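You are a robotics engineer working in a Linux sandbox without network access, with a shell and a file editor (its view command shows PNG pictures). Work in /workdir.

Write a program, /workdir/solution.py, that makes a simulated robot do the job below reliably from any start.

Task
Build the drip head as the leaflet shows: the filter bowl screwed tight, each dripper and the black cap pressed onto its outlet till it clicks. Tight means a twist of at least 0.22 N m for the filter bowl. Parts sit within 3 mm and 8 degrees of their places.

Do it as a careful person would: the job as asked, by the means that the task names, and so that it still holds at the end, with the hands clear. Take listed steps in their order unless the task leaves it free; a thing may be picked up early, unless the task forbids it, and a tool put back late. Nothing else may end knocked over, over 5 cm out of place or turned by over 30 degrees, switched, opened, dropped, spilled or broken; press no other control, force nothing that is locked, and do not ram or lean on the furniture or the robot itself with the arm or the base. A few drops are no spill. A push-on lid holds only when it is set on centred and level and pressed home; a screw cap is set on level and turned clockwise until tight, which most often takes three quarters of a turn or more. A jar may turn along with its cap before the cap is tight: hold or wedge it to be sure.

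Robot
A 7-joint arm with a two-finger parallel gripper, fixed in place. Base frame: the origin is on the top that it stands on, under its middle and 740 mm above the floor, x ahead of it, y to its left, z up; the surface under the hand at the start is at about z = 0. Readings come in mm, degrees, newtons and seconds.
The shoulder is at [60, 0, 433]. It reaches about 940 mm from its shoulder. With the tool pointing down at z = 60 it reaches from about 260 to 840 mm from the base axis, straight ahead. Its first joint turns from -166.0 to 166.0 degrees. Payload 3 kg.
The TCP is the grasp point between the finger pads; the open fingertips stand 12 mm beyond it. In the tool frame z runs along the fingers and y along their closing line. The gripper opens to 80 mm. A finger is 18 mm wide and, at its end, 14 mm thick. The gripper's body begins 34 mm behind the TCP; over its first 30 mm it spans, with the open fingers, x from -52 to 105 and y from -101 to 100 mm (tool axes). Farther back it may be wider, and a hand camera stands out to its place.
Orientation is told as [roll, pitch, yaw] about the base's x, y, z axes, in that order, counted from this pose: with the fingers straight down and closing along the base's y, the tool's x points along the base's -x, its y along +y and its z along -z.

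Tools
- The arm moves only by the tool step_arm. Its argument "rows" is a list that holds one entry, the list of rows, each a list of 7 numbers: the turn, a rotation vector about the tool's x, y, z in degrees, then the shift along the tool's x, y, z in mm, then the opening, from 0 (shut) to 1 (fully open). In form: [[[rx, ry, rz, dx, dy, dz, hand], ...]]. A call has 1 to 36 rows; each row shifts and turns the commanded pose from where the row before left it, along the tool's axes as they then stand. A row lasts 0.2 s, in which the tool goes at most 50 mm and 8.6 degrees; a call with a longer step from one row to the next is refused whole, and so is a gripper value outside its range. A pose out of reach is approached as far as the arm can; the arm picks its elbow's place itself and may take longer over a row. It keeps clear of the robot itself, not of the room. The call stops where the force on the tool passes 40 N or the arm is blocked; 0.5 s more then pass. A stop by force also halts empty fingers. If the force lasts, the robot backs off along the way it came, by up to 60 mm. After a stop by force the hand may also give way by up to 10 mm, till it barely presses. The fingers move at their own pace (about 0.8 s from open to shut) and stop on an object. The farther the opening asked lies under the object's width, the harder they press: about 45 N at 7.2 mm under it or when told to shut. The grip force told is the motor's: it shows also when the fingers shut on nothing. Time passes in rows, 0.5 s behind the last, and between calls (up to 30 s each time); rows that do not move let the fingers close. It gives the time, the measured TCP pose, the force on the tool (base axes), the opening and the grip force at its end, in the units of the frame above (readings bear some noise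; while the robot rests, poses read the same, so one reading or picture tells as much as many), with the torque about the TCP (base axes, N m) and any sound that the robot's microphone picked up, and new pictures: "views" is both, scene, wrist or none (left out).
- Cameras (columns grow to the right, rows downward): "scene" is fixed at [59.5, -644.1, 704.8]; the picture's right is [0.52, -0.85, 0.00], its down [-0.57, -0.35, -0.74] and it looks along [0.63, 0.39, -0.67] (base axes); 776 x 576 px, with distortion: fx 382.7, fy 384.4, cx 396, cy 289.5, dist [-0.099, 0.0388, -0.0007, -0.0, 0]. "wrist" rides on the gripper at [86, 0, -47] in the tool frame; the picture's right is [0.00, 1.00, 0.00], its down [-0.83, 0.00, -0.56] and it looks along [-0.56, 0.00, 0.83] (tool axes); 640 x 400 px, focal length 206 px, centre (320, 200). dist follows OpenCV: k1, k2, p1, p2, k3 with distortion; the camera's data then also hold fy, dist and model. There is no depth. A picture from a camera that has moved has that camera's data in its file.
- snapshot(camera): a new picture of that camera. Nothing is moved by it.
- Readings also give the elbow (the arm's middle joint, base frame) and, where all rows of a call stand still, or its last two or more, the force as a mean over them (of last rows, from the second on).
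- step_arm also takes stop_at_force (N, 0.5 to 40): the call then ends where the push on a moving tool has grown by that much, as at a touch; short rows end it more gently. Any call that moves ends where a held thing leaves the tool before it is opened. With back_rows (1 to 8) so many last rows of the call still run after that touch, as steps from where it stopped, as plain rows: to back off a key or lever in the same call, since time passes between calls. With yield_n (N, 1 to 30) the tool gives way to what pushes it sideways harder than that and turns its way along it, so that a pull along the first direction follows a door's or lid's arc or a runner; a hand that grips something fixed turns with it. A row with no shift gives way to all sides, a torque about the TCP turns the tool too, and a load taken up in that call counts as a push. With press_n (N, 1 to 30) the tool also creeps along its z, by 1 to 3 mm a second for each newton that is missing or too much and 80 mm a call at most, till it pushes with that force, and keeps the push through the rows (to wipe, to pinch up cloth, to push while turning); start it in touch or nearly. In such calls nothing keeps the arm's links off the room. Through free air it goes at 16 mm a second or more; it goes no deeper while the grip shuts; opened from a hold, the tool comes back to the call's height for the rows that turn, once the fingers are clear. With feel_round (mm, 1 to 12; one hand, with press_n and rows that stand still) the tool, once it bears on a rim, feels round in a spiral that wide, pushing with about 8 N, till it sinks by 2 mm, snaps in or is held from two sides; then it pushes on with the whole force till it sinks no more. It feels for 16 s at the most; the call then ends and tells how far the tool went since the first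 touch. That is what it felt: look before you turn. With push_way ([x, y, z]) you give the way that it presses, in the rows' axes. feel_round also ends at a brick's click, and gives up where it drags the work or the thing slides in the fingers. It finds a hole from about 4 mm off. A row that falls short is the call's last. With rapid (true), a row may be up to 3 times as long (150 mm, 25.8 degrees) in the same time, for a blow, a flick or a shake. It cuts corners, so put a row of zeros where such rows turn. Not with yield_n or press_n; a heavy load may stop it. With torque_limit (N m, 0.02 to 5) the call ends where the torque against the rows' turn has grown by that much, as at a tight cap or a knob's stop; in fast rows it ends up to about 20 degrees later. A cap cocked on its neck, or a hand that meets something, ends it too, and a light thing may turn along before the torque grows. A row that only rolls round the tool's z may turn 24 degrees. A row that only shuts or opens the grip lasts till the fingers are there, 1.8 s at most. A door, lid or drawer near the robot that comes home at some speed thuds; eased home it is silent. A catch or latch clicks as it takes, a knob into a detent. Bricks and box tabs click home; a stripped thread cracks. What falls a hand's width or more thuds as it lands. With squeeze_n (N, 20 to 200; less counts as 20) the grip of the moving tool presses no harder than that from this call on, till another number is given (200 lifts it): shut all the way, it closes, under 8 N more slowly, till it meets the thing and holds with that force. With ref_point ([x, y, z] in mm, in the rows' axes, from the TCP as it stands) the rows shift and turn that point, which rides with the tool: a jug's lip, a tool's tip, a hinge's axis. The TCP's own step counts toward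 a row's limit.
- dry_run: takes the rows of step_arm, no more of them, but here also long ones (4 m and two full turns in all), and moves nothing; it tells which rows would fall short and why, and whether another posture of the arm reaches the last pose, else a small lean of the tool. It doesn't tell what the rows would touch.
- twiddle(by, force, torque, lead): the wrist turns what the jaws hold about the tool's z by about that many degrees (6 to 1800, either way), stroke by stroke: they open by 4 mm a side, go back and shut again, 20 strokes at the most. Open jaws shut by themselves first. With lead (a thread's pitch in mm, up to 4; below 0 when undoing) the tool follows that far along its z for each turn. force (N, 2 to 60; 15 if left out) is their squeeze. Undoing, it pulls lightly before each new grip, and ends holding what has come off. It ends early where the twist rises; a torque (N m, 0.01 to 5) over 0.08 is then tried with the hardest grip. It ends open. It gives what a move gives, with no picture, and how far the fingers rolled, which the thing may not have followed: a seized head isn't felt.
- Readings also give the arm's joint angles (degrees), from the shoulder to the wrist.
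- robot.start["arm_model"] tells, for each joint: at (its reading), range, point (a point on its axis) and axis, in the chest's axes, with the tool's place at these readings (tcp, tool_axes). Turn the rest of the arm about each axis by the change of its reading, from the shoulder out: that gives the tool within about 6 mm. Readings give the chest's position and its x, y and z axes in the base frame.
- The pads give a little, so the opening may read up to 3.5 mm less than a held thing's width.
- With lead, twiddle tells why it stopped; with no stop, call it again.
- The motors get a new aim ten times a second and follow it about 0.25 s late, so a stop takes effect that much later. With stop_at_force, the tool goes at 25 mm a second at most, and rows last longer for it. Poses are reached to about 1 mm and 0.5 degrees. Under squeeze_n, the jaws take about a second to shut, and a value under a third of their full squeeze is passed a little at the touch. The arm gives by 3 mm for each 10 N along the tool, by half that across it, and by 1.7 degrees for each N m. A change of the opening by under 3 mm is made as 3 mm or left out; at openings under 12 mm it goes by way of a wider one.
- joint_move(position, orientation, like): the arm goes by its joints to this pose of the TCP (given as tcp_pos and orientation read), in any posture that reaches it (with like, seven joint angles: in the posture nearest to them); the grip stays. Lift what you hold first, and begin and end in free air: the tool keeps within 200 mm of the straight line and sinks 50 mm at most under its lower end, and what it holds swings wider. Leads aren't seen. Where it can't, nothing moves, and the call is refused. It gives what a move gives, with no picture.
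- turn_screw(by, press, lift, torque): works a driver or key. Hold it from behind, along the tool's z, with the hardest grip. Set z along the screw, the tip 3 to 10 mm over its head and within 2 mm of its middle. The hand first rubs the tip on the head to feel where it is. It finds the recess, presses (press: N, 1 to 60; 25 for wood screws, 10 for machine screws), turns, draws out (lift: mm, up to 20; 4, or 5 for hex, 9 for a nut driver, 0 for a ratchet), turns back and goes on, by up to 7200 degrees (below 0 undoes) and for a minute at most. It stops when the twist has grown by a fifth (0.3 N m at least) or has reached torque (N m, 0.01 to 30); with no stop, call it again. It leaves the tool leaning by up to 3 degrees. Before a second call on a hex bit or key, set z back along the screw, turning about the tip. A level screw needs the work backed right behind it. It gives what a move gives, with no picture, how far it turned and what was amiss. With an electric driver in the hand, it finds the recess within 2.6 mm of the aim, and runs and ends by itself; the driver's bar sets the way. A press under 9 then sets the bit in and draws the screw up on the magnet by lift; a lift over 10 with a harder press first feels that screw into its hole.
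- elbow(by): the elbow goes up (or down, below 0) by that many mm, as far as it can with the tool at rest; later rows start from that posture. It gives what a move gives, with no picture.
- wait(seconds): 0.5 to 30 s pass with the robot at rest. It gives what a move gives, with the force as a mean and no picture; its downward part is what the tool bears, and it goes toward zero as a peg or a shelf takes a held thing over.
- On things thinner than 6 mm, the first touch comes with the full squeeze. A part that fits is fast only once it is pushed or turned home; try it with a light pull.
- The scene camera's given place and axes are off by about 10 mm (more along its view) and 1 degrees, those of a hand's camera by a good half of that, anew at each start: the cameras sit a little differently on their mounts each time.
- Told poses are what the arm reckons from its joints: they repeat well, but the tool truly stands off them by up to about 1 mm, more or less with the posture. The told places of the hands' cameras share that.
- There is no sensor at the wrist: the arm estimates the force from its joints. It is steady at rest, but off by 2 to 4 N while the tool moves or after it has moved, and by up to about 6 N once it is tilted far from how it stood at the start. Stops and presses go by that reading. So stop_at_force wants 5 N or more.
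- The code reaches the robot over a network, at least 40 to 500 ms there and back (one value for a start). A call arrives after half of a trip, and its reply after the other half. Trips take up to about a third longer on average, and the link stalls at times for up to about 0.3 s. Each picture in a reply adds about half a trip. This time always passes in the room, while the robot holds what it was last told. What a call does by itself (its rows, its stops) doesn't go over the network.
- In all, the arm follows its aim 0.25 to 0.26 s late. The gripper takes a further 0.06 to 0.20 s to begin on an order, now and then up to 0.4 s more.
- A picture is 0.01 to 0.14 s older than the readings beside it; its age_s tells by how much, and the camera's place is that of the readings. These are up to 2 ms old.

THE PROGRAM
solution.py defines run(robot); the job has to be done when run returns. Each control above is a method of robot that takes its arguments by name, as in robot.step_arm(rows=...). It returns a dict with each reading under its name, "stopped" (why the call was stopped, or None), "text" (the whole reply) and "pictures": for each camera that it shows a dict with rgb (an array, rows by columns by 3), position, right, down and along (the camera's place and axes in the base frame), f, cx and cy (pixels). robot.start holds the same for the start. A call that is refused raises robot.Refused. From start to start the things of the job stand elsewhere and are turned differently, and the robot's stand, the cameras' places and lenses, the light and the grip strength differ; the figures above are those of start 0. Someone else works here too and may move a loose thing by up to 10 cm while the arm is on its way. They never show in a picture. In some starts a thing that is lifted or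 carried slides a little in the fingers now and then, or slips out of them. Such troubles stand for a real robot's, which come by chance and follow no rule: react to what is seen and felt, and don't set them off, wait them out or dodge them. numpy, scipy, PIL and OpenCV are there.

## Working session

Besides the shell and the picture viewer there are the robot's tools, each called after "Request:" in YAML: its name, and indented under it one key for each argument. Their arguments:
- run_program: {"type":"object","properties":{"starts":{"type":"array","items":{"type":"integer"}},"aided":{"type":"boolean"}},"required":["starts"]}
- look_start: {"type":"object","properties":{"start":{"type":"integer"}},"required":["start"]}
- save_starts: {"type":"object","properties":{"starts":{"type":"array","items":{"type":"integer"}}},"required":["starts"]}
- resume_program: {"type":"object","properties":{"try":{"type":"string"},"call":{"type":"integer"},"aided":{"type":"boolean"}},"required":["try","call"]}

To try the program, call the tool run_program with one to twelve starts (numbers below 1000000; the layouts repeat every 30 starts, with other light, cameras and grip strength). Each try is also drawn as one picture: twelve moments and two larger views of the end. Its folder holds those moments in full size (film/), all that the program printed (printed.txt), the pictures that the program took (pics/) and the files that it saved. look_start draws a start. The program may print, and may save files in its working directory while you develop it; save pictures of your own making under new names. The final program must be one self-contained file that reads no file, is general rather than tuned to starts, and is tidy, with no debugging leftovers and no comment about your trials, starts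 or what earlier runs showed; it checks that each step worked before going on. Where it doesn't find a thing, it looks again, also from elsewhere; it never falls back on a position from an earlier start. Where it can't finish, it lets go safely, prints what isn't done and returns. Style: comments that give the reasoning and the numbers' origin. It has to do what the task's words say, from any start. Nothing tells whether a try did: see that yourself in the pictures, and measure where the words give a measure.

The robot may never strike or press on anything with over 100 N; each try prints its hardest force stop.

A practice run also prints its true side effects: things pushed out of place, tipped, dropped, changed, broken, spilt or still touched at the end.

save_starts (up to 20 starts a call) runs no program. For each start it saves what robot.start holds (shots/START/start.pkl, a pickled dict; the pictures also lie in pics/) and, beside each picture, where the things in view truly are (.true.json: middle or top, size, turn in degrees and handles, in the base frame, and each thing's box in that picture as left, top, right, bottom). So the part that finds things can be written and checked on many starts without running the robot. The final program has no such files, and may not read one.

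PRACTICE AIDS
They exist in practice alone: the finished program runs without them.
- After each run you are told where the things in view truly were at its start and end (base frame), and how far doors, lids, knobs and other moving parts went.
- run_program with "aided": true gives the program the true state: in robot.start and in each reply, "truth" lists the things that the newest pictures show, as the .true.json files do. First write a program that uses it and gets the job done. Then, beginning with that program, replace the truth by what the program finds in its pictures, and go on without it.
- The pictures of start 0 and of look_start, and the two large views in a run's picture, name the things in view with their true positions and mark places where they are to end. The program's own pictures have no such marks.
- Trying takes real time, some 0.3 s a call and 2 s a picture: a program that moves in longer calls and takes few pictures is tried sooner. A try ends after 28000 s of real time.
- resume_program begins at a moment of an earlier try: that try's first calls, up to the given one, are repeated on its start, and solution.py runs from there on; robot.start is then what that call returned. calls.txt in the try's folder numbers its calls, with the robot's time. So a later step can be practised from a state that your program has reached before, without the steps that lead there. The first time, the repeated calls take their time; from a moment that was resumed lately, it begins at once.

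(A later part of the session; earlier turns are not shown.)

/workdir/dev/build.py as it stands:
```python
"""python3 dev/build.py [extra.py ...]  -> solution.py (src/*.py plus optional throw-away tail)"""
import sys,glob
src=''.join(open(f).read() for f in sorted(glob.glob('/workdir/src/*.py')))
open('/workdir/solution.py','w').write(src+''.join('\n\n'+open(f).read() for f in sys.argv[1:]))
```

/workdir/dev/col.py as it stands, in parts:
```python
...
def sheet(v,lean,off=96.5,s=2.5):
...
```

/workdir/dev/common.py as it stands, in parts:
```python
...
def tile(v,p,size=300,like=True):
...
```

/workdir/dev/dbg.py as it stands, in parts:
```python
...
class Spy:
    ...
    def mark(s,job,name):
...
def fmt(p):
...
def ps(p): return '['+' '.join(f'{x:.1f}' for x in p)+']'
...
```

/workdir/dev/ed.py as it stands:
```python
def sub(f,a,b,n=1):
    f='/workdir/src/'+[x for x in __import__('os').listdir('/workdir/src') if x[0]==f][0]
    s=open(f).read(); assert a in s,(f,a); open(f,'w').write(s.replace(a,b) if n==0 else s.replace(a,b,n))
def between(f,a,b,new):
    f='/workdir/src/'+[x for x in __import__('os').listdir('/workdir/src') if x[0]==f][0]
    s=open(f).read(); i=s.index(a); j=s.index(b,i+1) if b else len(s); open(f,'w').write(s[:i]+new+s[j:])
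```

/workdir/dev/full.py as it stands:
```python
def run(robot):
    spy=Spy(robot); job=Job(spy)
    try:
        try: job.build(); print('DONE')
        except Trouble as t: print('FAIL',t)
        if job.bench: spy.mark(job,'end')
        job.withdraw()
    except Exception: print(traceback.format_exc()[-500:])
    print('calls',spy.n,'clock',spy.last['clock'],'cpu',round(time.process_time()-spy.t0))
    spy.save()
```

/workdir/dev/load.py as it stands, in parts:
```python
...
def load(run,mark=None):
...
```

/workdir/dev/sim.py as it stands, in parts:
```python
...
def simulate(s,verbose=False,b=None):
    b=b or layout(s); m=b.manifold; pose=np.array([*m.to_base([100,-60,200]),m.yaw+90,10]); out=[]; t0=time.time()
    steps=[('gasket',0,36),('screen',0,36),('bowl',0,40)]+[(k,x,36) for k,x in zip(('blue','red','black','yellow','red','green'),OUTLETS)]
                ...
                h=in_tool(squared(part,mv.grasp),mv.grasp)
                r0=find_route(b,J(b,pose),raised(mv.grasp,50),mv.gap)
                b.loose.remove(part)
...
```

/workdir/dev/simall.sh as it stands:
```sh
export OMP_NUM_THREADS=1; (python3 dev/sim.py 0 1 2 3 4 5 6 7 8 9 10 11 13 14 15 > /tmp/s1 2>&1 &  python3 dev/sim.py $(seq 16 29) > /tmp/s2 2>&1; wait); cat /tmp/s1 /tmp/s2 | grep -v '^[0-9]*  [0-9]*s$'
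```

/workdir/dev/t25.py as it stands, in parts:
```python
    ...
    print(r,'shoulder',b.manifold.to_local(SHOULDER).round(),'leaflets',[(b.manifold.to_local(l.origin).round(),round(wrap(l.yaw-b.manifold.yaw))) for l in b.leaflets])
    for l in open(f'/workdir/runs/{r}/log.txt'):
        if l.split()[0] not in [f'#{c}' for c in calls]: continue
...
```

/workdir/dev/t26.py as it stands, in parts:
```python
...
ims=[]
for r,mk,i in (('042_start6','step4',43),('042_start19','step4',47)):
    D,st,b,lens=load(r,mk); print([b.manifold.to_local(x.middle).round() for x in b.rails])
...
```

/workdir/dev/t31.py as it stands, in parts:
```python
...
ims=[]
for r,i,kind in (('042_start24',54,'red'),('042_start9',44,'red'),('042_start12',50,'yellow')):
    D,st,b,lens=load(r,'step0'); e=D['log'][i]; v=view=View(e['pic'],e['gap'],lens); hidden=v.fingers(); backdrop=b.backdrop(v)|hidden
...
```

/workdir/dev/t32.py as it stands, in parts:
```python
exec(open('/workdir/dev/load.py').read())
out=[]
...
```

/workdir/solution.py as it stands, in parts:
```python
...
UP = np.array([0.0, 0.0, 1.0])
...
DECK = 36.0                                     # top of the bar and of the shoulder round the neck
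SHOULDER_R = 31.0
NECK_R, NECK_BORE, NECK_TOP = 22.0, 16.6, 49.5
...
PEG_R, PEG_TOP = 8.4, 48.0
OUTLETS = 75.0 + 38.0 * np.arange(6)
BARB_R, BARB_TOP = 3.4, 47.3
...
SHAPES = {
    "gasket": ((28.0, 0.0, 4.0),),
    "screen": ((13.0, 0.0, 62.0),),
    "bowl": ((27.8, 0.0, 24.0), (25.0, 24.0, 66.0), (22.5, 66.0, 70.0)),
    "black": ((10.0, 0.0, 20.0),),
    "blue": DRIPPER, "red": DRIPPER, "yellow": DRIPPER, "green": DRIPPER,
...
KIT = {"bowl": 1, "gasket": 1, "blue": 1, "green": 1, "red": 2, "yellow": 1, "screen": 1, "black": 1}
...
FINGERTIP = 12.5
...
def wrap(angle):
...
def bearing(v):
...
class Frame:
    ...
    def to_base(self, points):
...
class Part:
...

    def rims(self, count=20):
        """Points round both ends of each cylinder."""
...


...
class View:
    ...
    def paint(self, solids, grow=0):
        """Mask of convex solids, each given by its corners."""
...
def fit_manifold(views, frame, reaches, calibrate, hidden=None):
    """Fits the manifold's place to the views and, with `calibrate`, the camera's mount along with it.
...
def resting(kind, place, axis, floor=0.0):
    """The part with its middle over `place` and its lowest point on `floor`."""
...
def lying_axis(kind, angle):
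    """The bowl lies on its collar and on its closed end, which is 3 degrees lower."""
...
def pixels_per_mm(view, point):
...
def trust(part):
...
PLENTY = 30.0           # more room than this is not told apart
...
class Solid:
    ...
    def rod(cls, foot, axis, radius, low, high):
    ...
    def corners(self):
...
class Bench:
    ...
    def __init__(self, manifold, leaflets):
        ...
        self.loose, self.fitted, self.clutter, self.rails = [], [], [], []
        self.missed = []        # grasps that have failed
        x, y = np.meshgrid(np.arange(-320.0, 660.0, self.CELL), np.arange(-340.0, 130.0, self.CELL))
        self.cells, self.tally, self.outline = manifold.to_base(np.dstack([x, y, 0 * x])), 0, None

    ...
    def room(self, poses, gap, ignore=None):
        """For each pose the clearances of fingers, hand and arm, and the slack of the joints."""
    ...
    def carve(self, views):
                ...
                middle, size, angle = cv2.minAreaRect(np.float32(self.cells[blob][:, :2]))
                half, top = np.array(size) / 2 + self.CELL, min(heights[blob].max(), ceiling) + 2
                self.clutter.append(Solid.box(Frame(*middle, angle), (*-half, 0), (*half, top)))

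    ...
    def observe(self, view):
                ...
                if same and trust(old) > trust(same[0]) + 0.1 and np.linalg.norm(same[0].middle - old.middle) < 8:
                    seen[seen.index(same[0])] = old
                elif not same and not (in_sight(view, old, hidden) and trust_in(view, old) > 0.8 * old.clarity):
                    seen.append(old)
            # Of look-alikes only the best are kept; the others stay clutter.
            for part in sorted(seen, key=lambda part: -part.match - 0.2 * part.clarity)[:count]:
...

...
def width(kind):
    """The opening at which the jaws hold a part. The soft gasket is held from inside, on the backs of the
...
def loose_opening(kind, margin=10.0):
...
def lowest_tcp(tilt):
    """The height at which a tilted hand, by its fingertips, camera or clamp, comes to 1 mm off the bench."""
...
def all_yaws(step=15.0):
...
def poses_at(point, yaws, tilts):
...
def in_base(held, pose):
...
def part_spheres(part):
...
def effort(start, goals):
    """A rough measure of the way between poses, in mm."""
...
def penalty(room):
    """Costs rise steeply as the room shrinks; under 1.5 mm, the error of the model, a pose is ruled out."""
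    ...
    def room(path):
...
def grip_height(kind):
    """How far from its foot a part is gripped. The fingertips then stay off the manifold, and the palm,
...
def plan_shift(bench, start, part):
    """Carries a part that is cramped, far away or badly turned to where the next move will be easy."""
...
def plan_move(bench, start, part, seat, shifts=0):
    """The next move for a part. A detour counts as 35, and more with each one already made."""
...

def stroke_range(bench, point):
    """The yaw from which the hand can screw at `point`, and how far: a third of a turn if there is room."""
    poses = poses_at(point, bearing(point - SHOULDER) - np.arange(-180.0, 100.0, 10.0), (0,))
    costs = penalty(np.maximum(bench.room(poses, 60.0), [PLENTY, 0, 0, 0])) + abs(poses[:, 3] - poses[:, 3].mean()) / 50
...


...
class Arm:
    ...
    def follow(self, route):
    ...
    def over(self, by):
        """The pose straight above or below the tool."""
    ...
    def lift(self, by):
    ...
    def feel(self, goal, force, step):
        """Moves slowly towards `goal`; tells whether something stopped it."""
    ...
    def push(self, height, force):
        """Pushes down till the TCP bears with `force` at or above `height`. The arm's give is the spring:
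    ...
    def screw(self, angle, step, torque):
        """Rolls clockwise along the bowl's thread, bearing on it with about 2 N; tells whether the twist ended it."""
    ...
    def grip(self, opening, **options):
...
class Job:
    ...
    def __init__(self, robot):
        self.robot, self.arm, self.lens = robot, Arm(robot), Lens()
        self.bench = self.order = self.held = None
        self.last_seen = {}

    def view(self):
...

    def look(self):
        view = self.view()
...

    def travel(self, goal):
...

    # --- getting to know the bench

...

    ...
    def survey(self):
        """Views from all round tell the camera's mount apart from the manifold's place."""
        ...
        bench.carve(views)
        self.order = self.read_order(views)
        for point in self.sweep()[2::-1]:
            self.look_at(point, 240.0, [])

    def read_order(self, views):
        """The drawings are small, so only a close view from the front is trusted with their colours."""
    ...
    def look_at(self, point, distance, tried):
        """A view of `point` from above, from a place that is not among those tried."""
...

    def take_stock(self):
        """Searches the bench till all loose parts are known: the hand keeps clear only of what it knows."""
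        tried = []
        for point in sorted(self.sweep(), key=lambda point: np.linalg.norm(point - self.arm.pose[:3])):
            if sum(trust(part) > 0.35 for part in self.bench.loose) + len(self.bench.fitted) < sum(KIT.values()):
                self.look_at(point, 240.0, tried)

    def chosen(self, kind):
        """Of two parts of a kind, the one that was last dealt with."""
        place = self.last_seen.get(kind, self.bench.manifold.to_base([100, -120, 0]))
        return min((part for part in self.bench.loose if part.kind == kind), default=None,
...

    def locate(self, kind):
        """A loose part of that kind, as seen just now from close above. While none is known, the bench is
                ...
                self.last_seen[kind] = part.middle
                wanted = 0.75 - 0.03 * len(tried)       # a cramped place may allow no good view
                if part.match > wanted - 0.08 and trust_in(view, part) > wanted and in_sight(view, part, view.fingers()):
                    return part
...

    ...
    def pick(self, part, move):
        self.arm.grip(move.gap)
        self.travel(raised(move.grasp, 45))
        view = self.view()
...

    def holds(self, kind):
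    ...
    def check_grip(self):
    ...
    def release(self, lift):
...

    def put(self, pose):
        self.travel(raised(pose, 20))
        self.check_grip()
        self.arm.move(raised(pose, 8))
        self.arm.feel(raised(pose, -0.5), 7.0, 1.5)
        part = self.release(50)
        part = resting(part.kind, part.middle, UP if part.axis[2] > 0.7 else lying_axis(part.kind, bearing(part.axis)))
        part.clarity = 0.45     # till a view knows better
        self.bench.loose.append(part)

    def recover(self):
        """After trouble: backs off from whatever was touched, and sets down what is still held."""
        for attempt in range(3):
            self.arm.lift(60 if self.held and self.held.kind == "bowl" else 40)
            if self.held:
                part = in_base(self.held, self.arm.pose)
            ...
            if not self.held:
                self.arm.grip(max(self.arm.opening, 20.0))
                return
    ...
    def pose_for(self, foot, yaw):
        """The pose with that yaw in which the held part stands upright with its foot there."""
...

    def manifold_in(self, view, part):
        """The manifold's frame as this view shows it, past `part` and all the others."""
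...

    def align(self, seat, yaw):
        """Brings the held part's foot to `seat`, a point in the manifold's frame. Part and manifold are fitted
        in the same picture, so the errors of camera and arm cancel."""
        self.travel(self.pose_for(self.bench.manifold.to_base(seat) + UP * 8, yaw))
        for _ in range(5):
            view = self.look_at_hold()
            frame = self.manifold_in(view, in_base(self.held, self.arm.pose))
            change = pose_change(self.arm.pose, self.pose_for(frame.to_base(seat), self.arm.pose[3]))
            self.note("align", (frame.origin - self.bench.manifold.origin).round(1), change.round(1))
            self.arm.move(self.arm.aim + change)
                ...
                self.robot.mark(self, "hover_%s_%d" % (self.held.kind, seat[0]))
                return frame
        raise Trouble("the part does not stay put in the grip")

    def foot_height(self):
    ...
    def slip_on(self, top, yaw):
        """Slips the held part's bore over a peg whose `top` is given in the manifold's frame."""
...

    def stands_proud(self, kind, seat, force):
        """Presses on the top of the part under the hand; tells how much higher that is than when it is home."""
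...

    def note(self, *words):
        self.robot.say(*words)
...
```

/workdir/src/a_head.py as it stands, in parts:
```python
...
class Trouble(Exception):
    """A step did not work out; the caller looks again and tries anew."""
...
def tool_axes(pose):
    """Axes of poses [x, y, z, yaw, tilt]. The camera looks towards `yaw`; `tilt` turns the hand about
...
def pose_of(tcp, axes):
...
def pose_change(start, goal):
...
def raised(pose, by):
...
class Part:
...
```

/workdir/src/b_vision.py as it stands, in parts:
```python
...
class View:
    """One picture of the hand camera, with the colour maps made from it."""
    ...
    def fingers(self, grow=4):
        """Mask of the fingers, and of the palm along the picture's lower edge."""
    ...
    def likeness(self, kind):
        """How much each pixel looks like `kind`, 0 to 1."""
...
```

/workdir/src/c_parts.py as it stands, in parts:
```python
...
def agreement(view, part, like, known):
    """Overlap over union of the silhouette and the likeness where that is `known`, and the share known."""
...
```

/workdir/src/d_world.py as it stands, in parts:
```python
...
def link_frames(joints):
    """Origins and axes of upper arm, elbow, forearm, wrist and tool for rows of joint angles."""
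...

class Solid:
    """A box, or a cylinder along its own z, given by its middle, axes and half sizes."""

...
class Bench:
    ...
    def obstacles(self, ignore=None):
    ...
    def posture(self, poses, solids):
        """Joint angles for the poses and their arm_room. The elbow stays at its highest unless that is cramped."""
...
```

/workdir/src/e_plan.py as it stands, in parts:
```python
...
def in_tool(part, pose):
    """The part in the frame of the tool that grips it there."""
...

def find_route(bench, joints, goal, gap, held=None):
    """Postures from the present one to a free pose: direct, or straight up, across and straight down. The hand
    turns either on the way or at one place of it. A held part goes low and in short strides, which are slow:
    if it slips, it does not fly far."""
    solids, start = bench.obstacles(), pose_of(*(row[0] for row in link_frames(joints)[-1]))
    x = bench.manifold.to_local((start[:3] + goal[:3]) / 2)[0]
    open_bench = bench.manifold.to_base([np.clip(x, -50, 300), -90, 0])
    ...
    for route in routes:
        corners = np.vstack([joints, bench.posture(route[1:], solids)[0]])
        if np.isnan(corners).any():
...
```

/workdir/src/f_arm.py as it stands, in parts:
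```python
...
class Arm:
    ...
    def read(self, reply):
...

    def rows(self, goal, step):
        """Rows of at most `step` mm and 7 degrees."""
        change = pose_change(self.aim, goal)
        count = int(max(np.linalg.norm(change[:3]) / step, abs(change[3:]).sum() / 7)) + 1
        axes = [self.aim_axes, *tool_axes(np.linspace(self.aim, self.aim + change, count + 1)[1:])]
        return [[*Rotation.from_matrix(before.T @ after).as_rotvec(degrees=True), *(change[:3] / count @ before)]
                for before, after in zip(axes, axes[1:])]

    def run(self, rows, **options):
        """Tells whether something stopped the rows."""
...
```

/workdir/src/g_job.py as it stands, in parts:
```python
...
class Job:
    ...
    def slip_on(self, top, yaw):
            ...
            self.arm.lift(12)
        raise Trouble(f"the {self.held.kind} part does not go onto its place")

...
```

```bash
cd /workdir && cat > dev/t33.py <<'E'
"""in-hand pictures with the fitted outline"""
exec(open('/workdir/dev/load.py').read())
import re
ims=[]
for r in ('042_start9','042_start2','042_start19'):
    D,st,b,lens=load(r,'step0'); last=None
    for l in open(f'/workdir/runs/{r}/log.txt'):
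        if l.startswith('PLAN'): k=l.split()[1].split('(')[0]; last=None
        if ' snap ' in l: i=int(l.split()[2])
        if l.startswith('hold') and last is None and k not in ('gasket','bowl','screen'):
            last=1; n=[float(x) for x in re.findall(r'-?\d+\.\d*',l)]; e=D['log'][i]; v=View(e['pic'],e['gap'],lens)
            p=Part(k,v.tcp+v.tool_axes@n[6:9],v.tool_axes@n[9:12]); im=tile(v,p,170)
            m=agreement(v,p,v.likeness(k),np.float32(~v.fingers(2)))
            cv2.putText(im,f'{m[0]:.2f} {n[12]:.2f}',(3,14),0,.5,(255,255,255),2); ims.append(im)
sheet(ims,5)
E
OMP_NUM_THREADS=1 python3 dev/t33.py
```

```text
(no output)
```

View /workdir/dev/a.png

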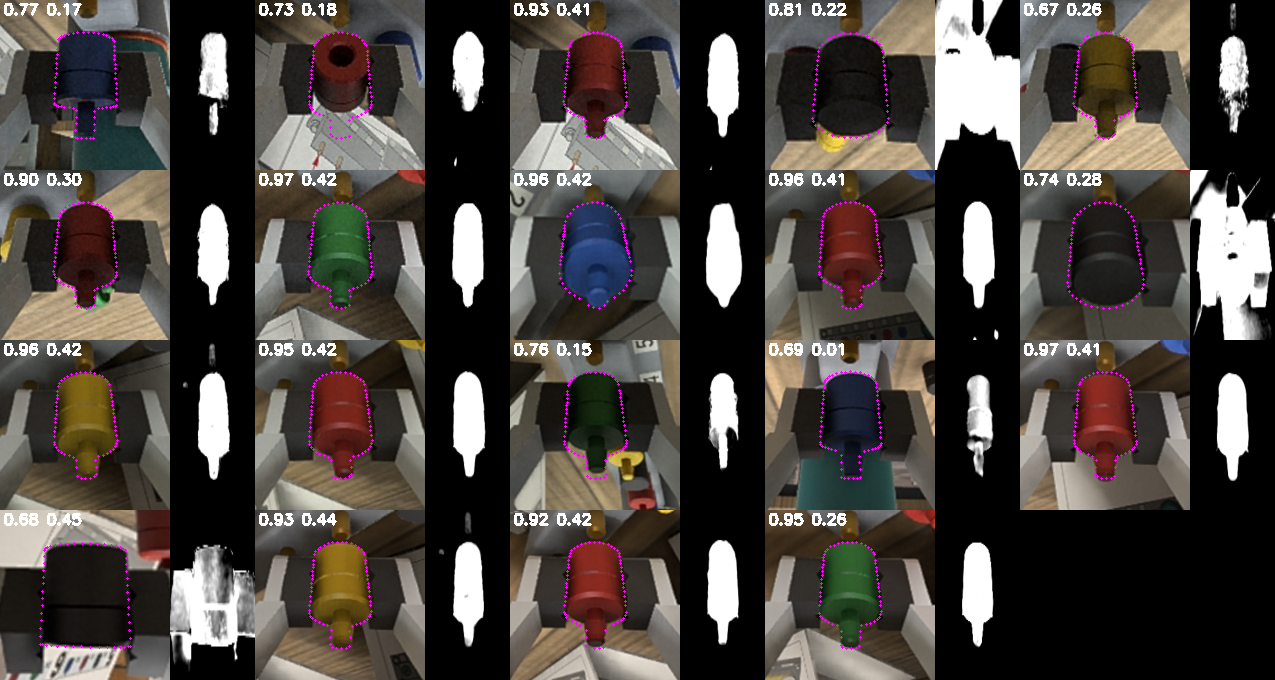

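```bash
cd /workdir && cp -r src dev/src_042 && python3 - <<'E'
exec(open('/workdir/dev/ed.py').read())
between('f','    def rows(self','    def run(self','''    def rows(self, goal, step):
        """Rows of at most `step` mm and 7 degrees. A mere shift keeps the hand as it is, even if a stop left it askew."""
        change = pose_change(self.aim, goal)
        turn = Rotation.from_matrix(self.aim_axes.T @ tool_axes(goal)).as_rotvec(degrees=True) * (abs(change[3:]).max() > 1e-6)
        count = int(max(np.linalg.norm(change[:3]) / step, np.linalg.norm(turn) / 7)) + 1
        axes = self.aim_axes @ Rotation.from_rotvec(np.outer(range(count), turn / count), degrees=True).as_matrix()
        return [[*turn / count, *shift] for shift in change[:3] / count @ axes]

''')
sub('d','''class Solid:
''','''def risen(joints, by):
    """The posture from which the arm comes straight down by `by` into this one, turning its joints the least."""
    for _ in range(4):
        tcp, axes = link_frames(joints + 0.01 * np.eye(8, 7, -1))[-1]
        slopes = np.hstack([tcp[1:] - tcp[0], Rotation.from_matrix(axes[1:] @ axes[0].T).as_rotvec(degrees=True)]) / 0.01
        joints = joints + np.linalg.pinv(slopes)[2] * by / 4
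    return joints


class Solid:
''')
sub('e','def find_route(bench, joints, goal, gap, held=None):\n    """Postures from the present one to a free pose: direct, or straight up, across and straight down. The hand\n    turns either on the way or at one place of it. A held part goes low and in short strides, which are slow:\n    if it slips, it does not fly far."""\n    solids, start = bench.obstacles(), pose_of(*(row[0] for row in link_frames(joints)[-1]))\n',
'''def find_route(bench, joints, goal, rise, gap, held=None):
    """Postures from the present one to a pose `rise` over `goal`, with the elbow placed for the way down: direct,
    or straight up, across and straight down. The hand turns either on the way or at one place of it. A held part
    goes low and in short strides, which are slow: if it slips, it does not fly far."""
    solids, start = bench.obstacles(), pose_of(*(row[0] for row in link_frames(joints)[-1]))
    last = bench.posture(goal[None], solids)[0][0]
    if np.isnan(last).any():
        raise Trouble("a place is out of reach")
    goal, last = raised(goal, rise), risen(last, rise)
''')
sub('e','corners = np.vstack([joints, bench.posture(route[1:], solids)[0]])','corners = np.vstack([joints, bench.posture(route[1:], solids)[0][:-1], last])')
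E
cat > /tmp/t.py <<'E'
exec(open('/workdir/dev/common.py').read())
for q in ([42,69,-16,78,-70,34,-50],[20,85,0,32,10,60,0],[20,60,0,100,1,1,0]):
    q=np.array(q,float); r=risen(q,45); a,b=link_frames([q,r])[-1]; print(r.round(1),(a[1]-a[0]).round(2),abs(b[1]-b[0]).max())
E
python3 /tmp/t.py
```

```text
[ 42.5  62.2 -16.1  83.7 -70.   34.2 -51.7] [-0.56 -0.25 44.83] 0.0003209189374318022
[20.2 72.9 -0.3 47.6 10.7 56.5 -0.7] [-2.46 -1.22 45.36] 0.0005538028627211089
[ 2.000e+01  5.310e+01 -1.000e-01  1.048e+02  1.000e+00  3.100e+00
  0.000e+00] [-0.56 -0.2  44.87] 2.3001978678272028e-05
```

```bash
cd /workdir && python3 - <<'E'
exec(open('/workdir/dev/ed.py').read())
sub('a','''    def rims(self, count=20):''','''    def flipped(self):
        return Part(self.kind, self.foot + self.axis * self.grip_length, -self.axis, self.match, self.clarity)

    def rims(self, count=20):''')
# bench: trim, direction memory
sub('d','''        self.missed = []        # grasps that have failed
''','''        self.missed = []        # grasps that have failed
        self.trim = 0.0         # is taken off the boxes round clutter, which err on the large side
''')
sub('d','''                half, top = np.array(size) / 2 + self.CELL, min(heights[blob].max(), ceiling) + 2
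''','''                half, top = np.array(size) / 2 + self.CELL, max(min(heights[blob].max(), ceiling) + 2 - self.trim, 8)
''')
sub('d','''                    seen[seen.index(same[0])] = old
''','''                    seen[seen.index(same[0])] = old
                elif same and len(old.shape) == 1 and same[0].axis @ old.axis < -0.5:   # its ends look alike
                    seen[seen.index(same[0])] = same[0].flipped()
''')
between('g','    def look(self):','    # --- getting to know','''    def travel(self, goal, rise=0.0):
        held = None if self.held is None else part_spheres(self.held)
        self.arm.follow(find_route(self.bench, self.arm.joints, goal, rise, max(self.arm.gap, self.arm.opening), held))

''')
sub('g','self.bench = self.order = self.held = None\n','self.bench = self.order = self.held = None\n        self.frame = None       # the manifold\'s, as last seen from right over it\n')
sub('g','''        self.order = self.read_order(views)
''','''        self.frame, self.order = bench.manifold, self.read_order(views)
''')
between('g','    def take_stock','    def chosen','''    def take_stock(self):
        """Searches the bench till all loose parts are known: the hand keeps clear only of what it knows.
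        Tells whether it had to."""
        tried = []
        for point in sorted(self.sweep(), key=lambda point: np.linalg.norm(point - self.arm.pose[:3])):
            if sum(trust(part) > 0.35 for part in self.bench.loose) + len(self.bench.fitted) < sum(KIT.values()):
                self.look_at(point, 240.0, tried)
        return bool(tried)

''')
sub('g','''                wanted = 0.75 - 0.03 * len(tried)       # a cramped place may allow no good view
                if part.match > wanted - 0.08 and''','''                wanted = 0.8 - 0.03 * len(tried)        # a cramped place may allow no good view
                if part.match > wanted and''')
sub('g','self.travel(raised(move.grasp, 45))','self.travel(move.grasp, 45)')
between('g','    def put(self','    def recover','''    def put(self, pose):
        self.travel(pose, 30)
        self.check_grip()
        self.arm.move(raised(pose, 28))
        if self.arm.feel(raised(pose, 6), 10.0, 4.0) and self.arm.pose[2] > pose[2] + 12:
            self.check_grip()
            raise Trouble(f"something is in the way of the {self.held.kind} part")
        self.arm.feel(raised(pose, -0.5), 7.0, 1.5)
        part = self.release(50)
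        standing = abs(part.axis[2]) > 0.7
        part = resting(part.kind, part.middle, UP * np.sign(part.axis[2]) if standing else lying_axis(part.kind, bearing(part.axis)))
        part.clarity = 0.45     # till a view knows better
        self.bench.loose.append(part)

''')
sub('g','''        self.travel(self.pose_for(self.bench.manifold.to_base(seat) + UP * 8, yaw))
''','''        self.travel(self.pose_for(self.bench.manifold.to_base([*seat[:2], DECK]), yaw), seat[2] - DECK + 8)
''')
sub('g','''            frame = self.manifold_in(view, in_base(self.held, self.arm.pose))
            change = pose_change(self.arm.pose, self.pose_for(frame.to_base(seat), self.arm.pose[3]))
            self.note("align", (frame.origin''','''            self.refit_manifold(view, in_base(self.held, self.arm.pose))
            change = pose_change(self.arm.pose, self.pose_for(self.frame.to_base(seat), self.arm.pose[3]))
            self.note("align", (self.frame.origin''')
sub('g','''                return frame
''','''                return
''')
between('g','    def manifold_in','    def align','''    def refit_manifold(self, view, part):
        """Fits the manifold in this view, past `part` and all the others."""
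        rims = [rim for other in (part, *self.bench.loose, *self.bench.fitted) for rim in other.rims()]
        self.frame, _ = fit_manifold([view], self.bench.manifold, (3, 2), False, view.paint(rims, 2))

''')
between('g','    def stands_proud','    def note','''    def set_on(self, kind, seat, yaw):
        """Sets the held part loosely on its seat. All but the outlets' parts are let go there."""
        if kind == "gasket":    # the fingers cannot follow it down the neck from inside
            self.align([0, 0, NECK_TOP + 3], yaw)
            self.arm.feel(self.arm.over(-6), 5.0, 1.0)
            self.release(8)
        elif kind == "screen":
            self.slip_on(UP * PEG_TOP, yaw)
            self.release(0)
        elif kind == "bowl":    # it is let go only once the thread has taken it
            first, sweep = stroke_range(self.bench, seat)
            self.align([0, 0, DECK + SHAPES["screen"][0][2] + 6], first)
            self.arm.feel(self.arm.over(NECK_TOP + 6 - self.foot_height()), 10.0, 5.0)
            self.arm.feel(self.arm.over(-12), 6.0, 1.5)
            self.note("bowl foot", round(self.foot_height(), 1))
            self.check_grip()
            if self.foot_height() > NECK_TOP + 4:
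                raise Trouble("the bowl does not go onto the neck")
            self.arm.screw(sweep, 10.0, 0.3)
            self.release(0)
        else:
            self.arm.snaps = 0
            self.slip_on(seat + UP * (BARB_TOP - DECK), yaw)

    def sits_on(self, kind, pose):
        """Whether a part that was lost over its seat is on it. The jaws feel for it at `pose`; the gasket is looked for."""
        if kind == "gasket":
            neck = self.frame.to_base(UP * DECK)
            view = self.look_at(neck, 170.0, [])
            near = view.paint([Solid.rod(neck, UP, SHOULDER_R + 5, 0, NECK_TOP - DECK).corners()])
            return view.likeness(kind)[near].sum() / pixels_per_mm(view, neck) ** 2 > 400      # half of the ring, in mm2
        self.arm.grip(loose_opening(kind, 20))
        self.travel(pose, 45)
        self.arm.move(raised(pose, 40))
        self.arm.feel(raised(pose, 2), 10.0, 4.0)
        self.arm.grip(0.0, squeeze_n=20.0)
        there = self.holds(kind)
        self.arm.grip(loose_opening(kind))
        self.arm.lift(0 if there else 45)
        return there

    def stands_proud(self, kind, seat, force):
        """Presses on the top of the part under the hand; tells how much higher that is than when it is home."""
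        home = seat[2] + SHAPES[kind][-1][2] + lowest_tcp(self.arm.aim[4]) - 1
        self.arm.move(self.arm.over(home + 20 - self.arm.pose[2]))
        self.arm.grip(width(kind) / 3)
        self.arm.push(home, force)
        proud = self.arm.pose[2] - home
        self.note("proud", round(proud, 1))
        self.arm.lift(20)
        return proud

    def press_gasket(self, seat):
        """The ring fits snugly: the open fingers press it down the neck, at other places if it hangs."""
        opening, lowest, yaw = 2 * NECK_R + 4, DECK + 4 + FINGERTIP, self.arm.pose[3]
        poses = poses_at(self.frame.to_base([0, 0, lowest]), yaw + all_yaws(), (0,))
        costs = penalty(np.maximum(self.bench.room(poses, opening), [PLENTY, 0, 0, 0]))
        for turn, force in ((0, 25.0), (0, 32.0), (90, 32.0), (45, 32.0), (135, 32.0)):
            askew = abs(wrap(2 * (poses[:, 3] - yaw - turn))) / 2
            pose = poses[np.argmin(costs + askew + effort(self.arm.pose, poses) / 20)]
            pose[:3] = self.frame.to_base([0, 0, lowest])
            self.arm.grip(opening)
            self.travel(pose, 16)
            self.arm.push(lowest, force)
            proud = self.arm.pose[2] - lowest
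            self.arm.grip(opening + 5)      # or the pads catch on the neck on their way up
            self.arm.lift(26)
            view = self.view()
            self.refit_manifold(view, Part("gasket", self.frame.to_base(seat), UP))
            hidden = view.fingers(2) | view.paint([Solid.rod(self.frame.origin, UP, NECK_R, DECK + 4, NECK_TOP).corners()])
            match, _ = agreement(view, Part("gasket", self.frame.to_base(seat), UP), view.likeness("gasket"), np.float32(~hidden))
            self.note("gasket proud", round(proud, 1), round(match, 2))
            if proud < 1.0 and match > 0.5:
                return
        raise Trouble("the gasket does not lie flat round the neck")

    def stroke(self, start, angle, step, torque):
        """Takes the bowl at `start`, turns it and lets go; tells whether the twist ended the stroke."""
        self.arm.move(start)
        self.arm.grip(0.0, squeeze_n=35.0)
        if not self.holds("bowl"):
            self.arm.grip(loose_opening("bowl"))
            raise Trouble("the bowl is not on the neck")
        stopped = self.arm.screw(angle, step, torque)
        self.note("stroke", round(wrap(start[3] - self.arm.pose[3])), stopped, self.arm.reply["ft_torque"][2])
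        self.arm.grip(loose_opening("bowl", 12))
        return stopped

    def tighten_bowl(self, seat):
        """Screwing it down takes about 3.5 turns. A quick stroke may end on the arm's own friction, so only a slow
        one counts: 0.42 N m is the 0.22 asked and the reading's error. A bowl that jams is backed off again."""
        first, sweep = stroke_range(self.bench, seat)
        start, turned = np.array([*self.frame.to_base(seat + UP * (grip_height("bowl") + 4)), first, 0]), sweep
        for _ in range(int(2400 / sweep)):
            snug = self.stroke(start, sweep, 10.0, 0.3)
            turned += wrap(first - self.arm.pose[3])
            if (snug or turned > 1200) and self.stroke(start, 24.0, 0.8, 0.42):
                break
        else:
            raise Trouble("the bowl does not get tight")
        if self.stands_proud("bowl", seat, 6.0) > 2.5:
            self.arm.grip(loose_opening("bowl", 12))
            for _ in range(int(turned / sweep) + 1):
                self.stroke(start - [0, 0, 0, sweep, 0], -sweep, 10.0, 1.5)
            raise Trouble("the bowl jams before it is down")

    def click_home(self, kind):
        self.arm.grip(0.0, squeeze_n=45.0)
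        for force in (25.0, 31.0, 37.0):    # a click takes up to 25 N, and the reading may be 4 N off
            self.arm.push(DECK + grip_height(kind) - 3, force)
            self.note("outlet", round(self.arm.pose[2], 1), self.arm.snaps)
            if self.arm.snaps:
                self.held, self.arm.snaps = None, 0
                self.arm.grip(loose_opening(kind))
                self.arm.lift(40)
                return
        raise Trouble(f"the {kind} part did not click")

    def make_fast(self, kind, seat):
        if kind == "gasket":
            self.press_gasket(seat)
        elif kind == "bowl":
            self.tighten_bowl(seat)
        elif kind != "screen":
            self.click_home(kind)
        elif abs(self.stands_proud(kind, seat, 10.0)) > 2.5:
            raise Trouble("the screen does not stand on its peg")

    def make_room(self, part):
        """For a part that cannot be taken: trims the boxes round clutter, or else moves a loose neighbour away."""
        self.bench.trim = min(self.bench.trim + 6, 18.0)
        for other in sorted(self.bench.loose, key=lambda other: np.linalg.norm(other.middle - part.middle))[1:]:
            if np.linalg.norm(other.middle - part.middle) < 8 * self.bench.trim:
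                move = plan_shift(self.bench, self.arm.pose, other)
                if move.grasp is not None:
                    self.note("PLAN", fmt(other), ps(move.grasp), move.gap, ps(move.put), round(move.cost), "clear")
                    self.pick(other, move)
                    self.put(move.put)
                    return

    def fetch(self, kind, place):
        """Gets a part upright into the grip, by way of the bench where it has to; gives the pose that mounts it."""
        shifts = 0
        for _ in range(10):
            part = self.locate(kind)
            if self.take_stock():
                part = self.locate(kind)
            move = plan_move(self.bench, self.arm.pose, part, place, shifts)
            if move.grasp is None:
                self.note("NO WAY", fmt(part))
                self.make_room(part)
                continue
            self.note("PLAN", fmt(part), ps(move.grasp), move.gap, ps(move.put), round(move.cost), move.purpose)
            self.pick(part, move)
            self.bench.trim = 0.0
            if move.purpose == "mount":
                return move.put
            shifts += move.purpose == "shift"
            self.put(move.put)
        raise Trouble(f"no way to take the {kind} part upright")

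    def fit(self, kind, seat):
        """Fits a part at its seat, a point in the manifold's frame; gives up when the same trouble keeps coming."""
        place, pose, troubles = self.bench.manifold.to_base(seat), None, []
        while len(troubles) < 12 and all(troubles.count(trouble) < 5 for trouble in troubles):
            try:
                lost_there = pose is not None and np.linalg.norm((self.last_seen[kind] - place)[:2]) < 25
                if not (lost_there and self.sits_on(kind, pose)):
                    pose = self.fetch(kind, place)
                    self.set_on(kind, seat, pose[3])
                self.make_fast(kind, seat)
                self.bench.fitted.append(Part(kind, place, UP))
                return
            except Trouble as trouble:
                self.note("TROUBLE", trouble)
                print("T:", str(trouble)[:90])
                troubles.append(str(trouble))
                self.recover()
        raise Trouble(troubles[-1])

    def build(self):
        self.survey()
        self.note(*[fmt(p) for p in self.bench.loose])
        steps = [("gasket", (0, 0, DECK)), ("screen", (0, 0, DECK)), ("bowl", (0, 0, DECK + 4))]
        for kind, seat in steps + [(kind, (x, 0, DECK)) for kind, x in zip(self.order, OUTLETS)]:
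            self.robot.mark(self, "step%d" % len(self.bench.fitted))
            self.fit(kind, np.array(seat, float))

''')
sub('e','''def stroke_range(bench, point):
    """The yaw from which the hand can screw at `point`, and how far: a third of a turn if there is room."""
''','''def stroke_range(bench, seat):
    """The yaw from which the hand can screw the bowl, and how far: a third of a turn if there is room."""
    point = bench.manifold.to_base(seat) + UP * grip_height("bowl")
''')
sub('g','self.arm.grip(max(self.arm.opening, 20.0))','self.arm.grip(max(self.arm.opening, self.arm.gap + 10, 20.0))')
E
sed -i 's/raised(mv.grasp,50),mv.gap/mv.grasp,45,mv.gap/; s/raised(mv.put,70 if (mv.purpose==.mount.) and k==.bowl. else 25),/mv.put,72 if (mv.purpose=="mount") and k=="bowl" else 25,/' dev/sim.py; bash dev/simall.sh | cut -c1-150 | grep -E "FAIL|Error"; python3 dev/build.py dev/dbg.py dev/full.py; python3 -m pyflakes solution.py 2>&1 | head
```

```text
26 blue: S73/-20^41 T17/-34>50^43 M16/20^97 | green: FAIL(no way) 7s
python3.13: No module named pyflakes
```

```bash
cd /workdir && python3 - <<'E'
exec(open('/workdir/dev/ed.py').read())
sub('g','self.arm.grip(max(self.arm.opening, self.arm.gap + 10, 20.0))','self.arm.grip(max(self.arm.opening, 20.0))')
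between('g','    def click_home','    def make_fast','''    def click_home(self, kind, seat):
        if not self.held:
            self.arm.grip(0.0, squeeze_n=45.0)
            self.held = in_tool(Part(kind, self.frame.to_base(seat), UP), self.arm.pose)
        for force in (25.0, 31.0, 37.0):    # a click takes up to 25 N, and the reading may be 4 N off
            self.arm.push(self.arm.pose[2] - self.foot_height() + DECK - 3, force)
            self.note("outlet foot", round(self.foot_height(), 1), self.arm.snaps)
            if self.arm.snaps:
                self.release(40)
                return
        raise Trouble(f"the {kind} part did not click")

''')
sub('g','self.click_home(kind)','self.click_home(kind, seat)')
sub('g','        self.arm.move(raised(pose, 28))\n','')
sub('g','        self.arm.move(raised(pose, 40))\n','')
sub('g','''        raise Trouble(f"the {self.held.kind} part does not go onto its place")''','''        if self.held.kind == "black":       # its ends look alike, so after a fall it may be upside down
            self.held = self.held.flipped()
        raise Trouble(f"the {self.held.kind} part does not go onto its place")''')
E
sed -i 's/job.order=st\[.order.\];/job.frame=b.manifold; job.order=st["order"];/' dev/dbg.py; python3 dev/build.py dev/dbg.py dev/full.py; rm -f runs/0[0-3]*/log.pkl.bak; du -sh runs/042_start1/*
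```

```text
12K	runs/042_start1/calls.txt
3.6M	runs/042_start1/film
1.7M	runs/042_start1/film.png
992K	runs/042_start1/first.pkl
89M	runs/042_start1/log.pkl
92K	runs/042_start1/log.txt
37M	runs/042_start1/pics
4.0K	runs/042_start1/printed.txt
104K	runs/042_start1/solution.py
```

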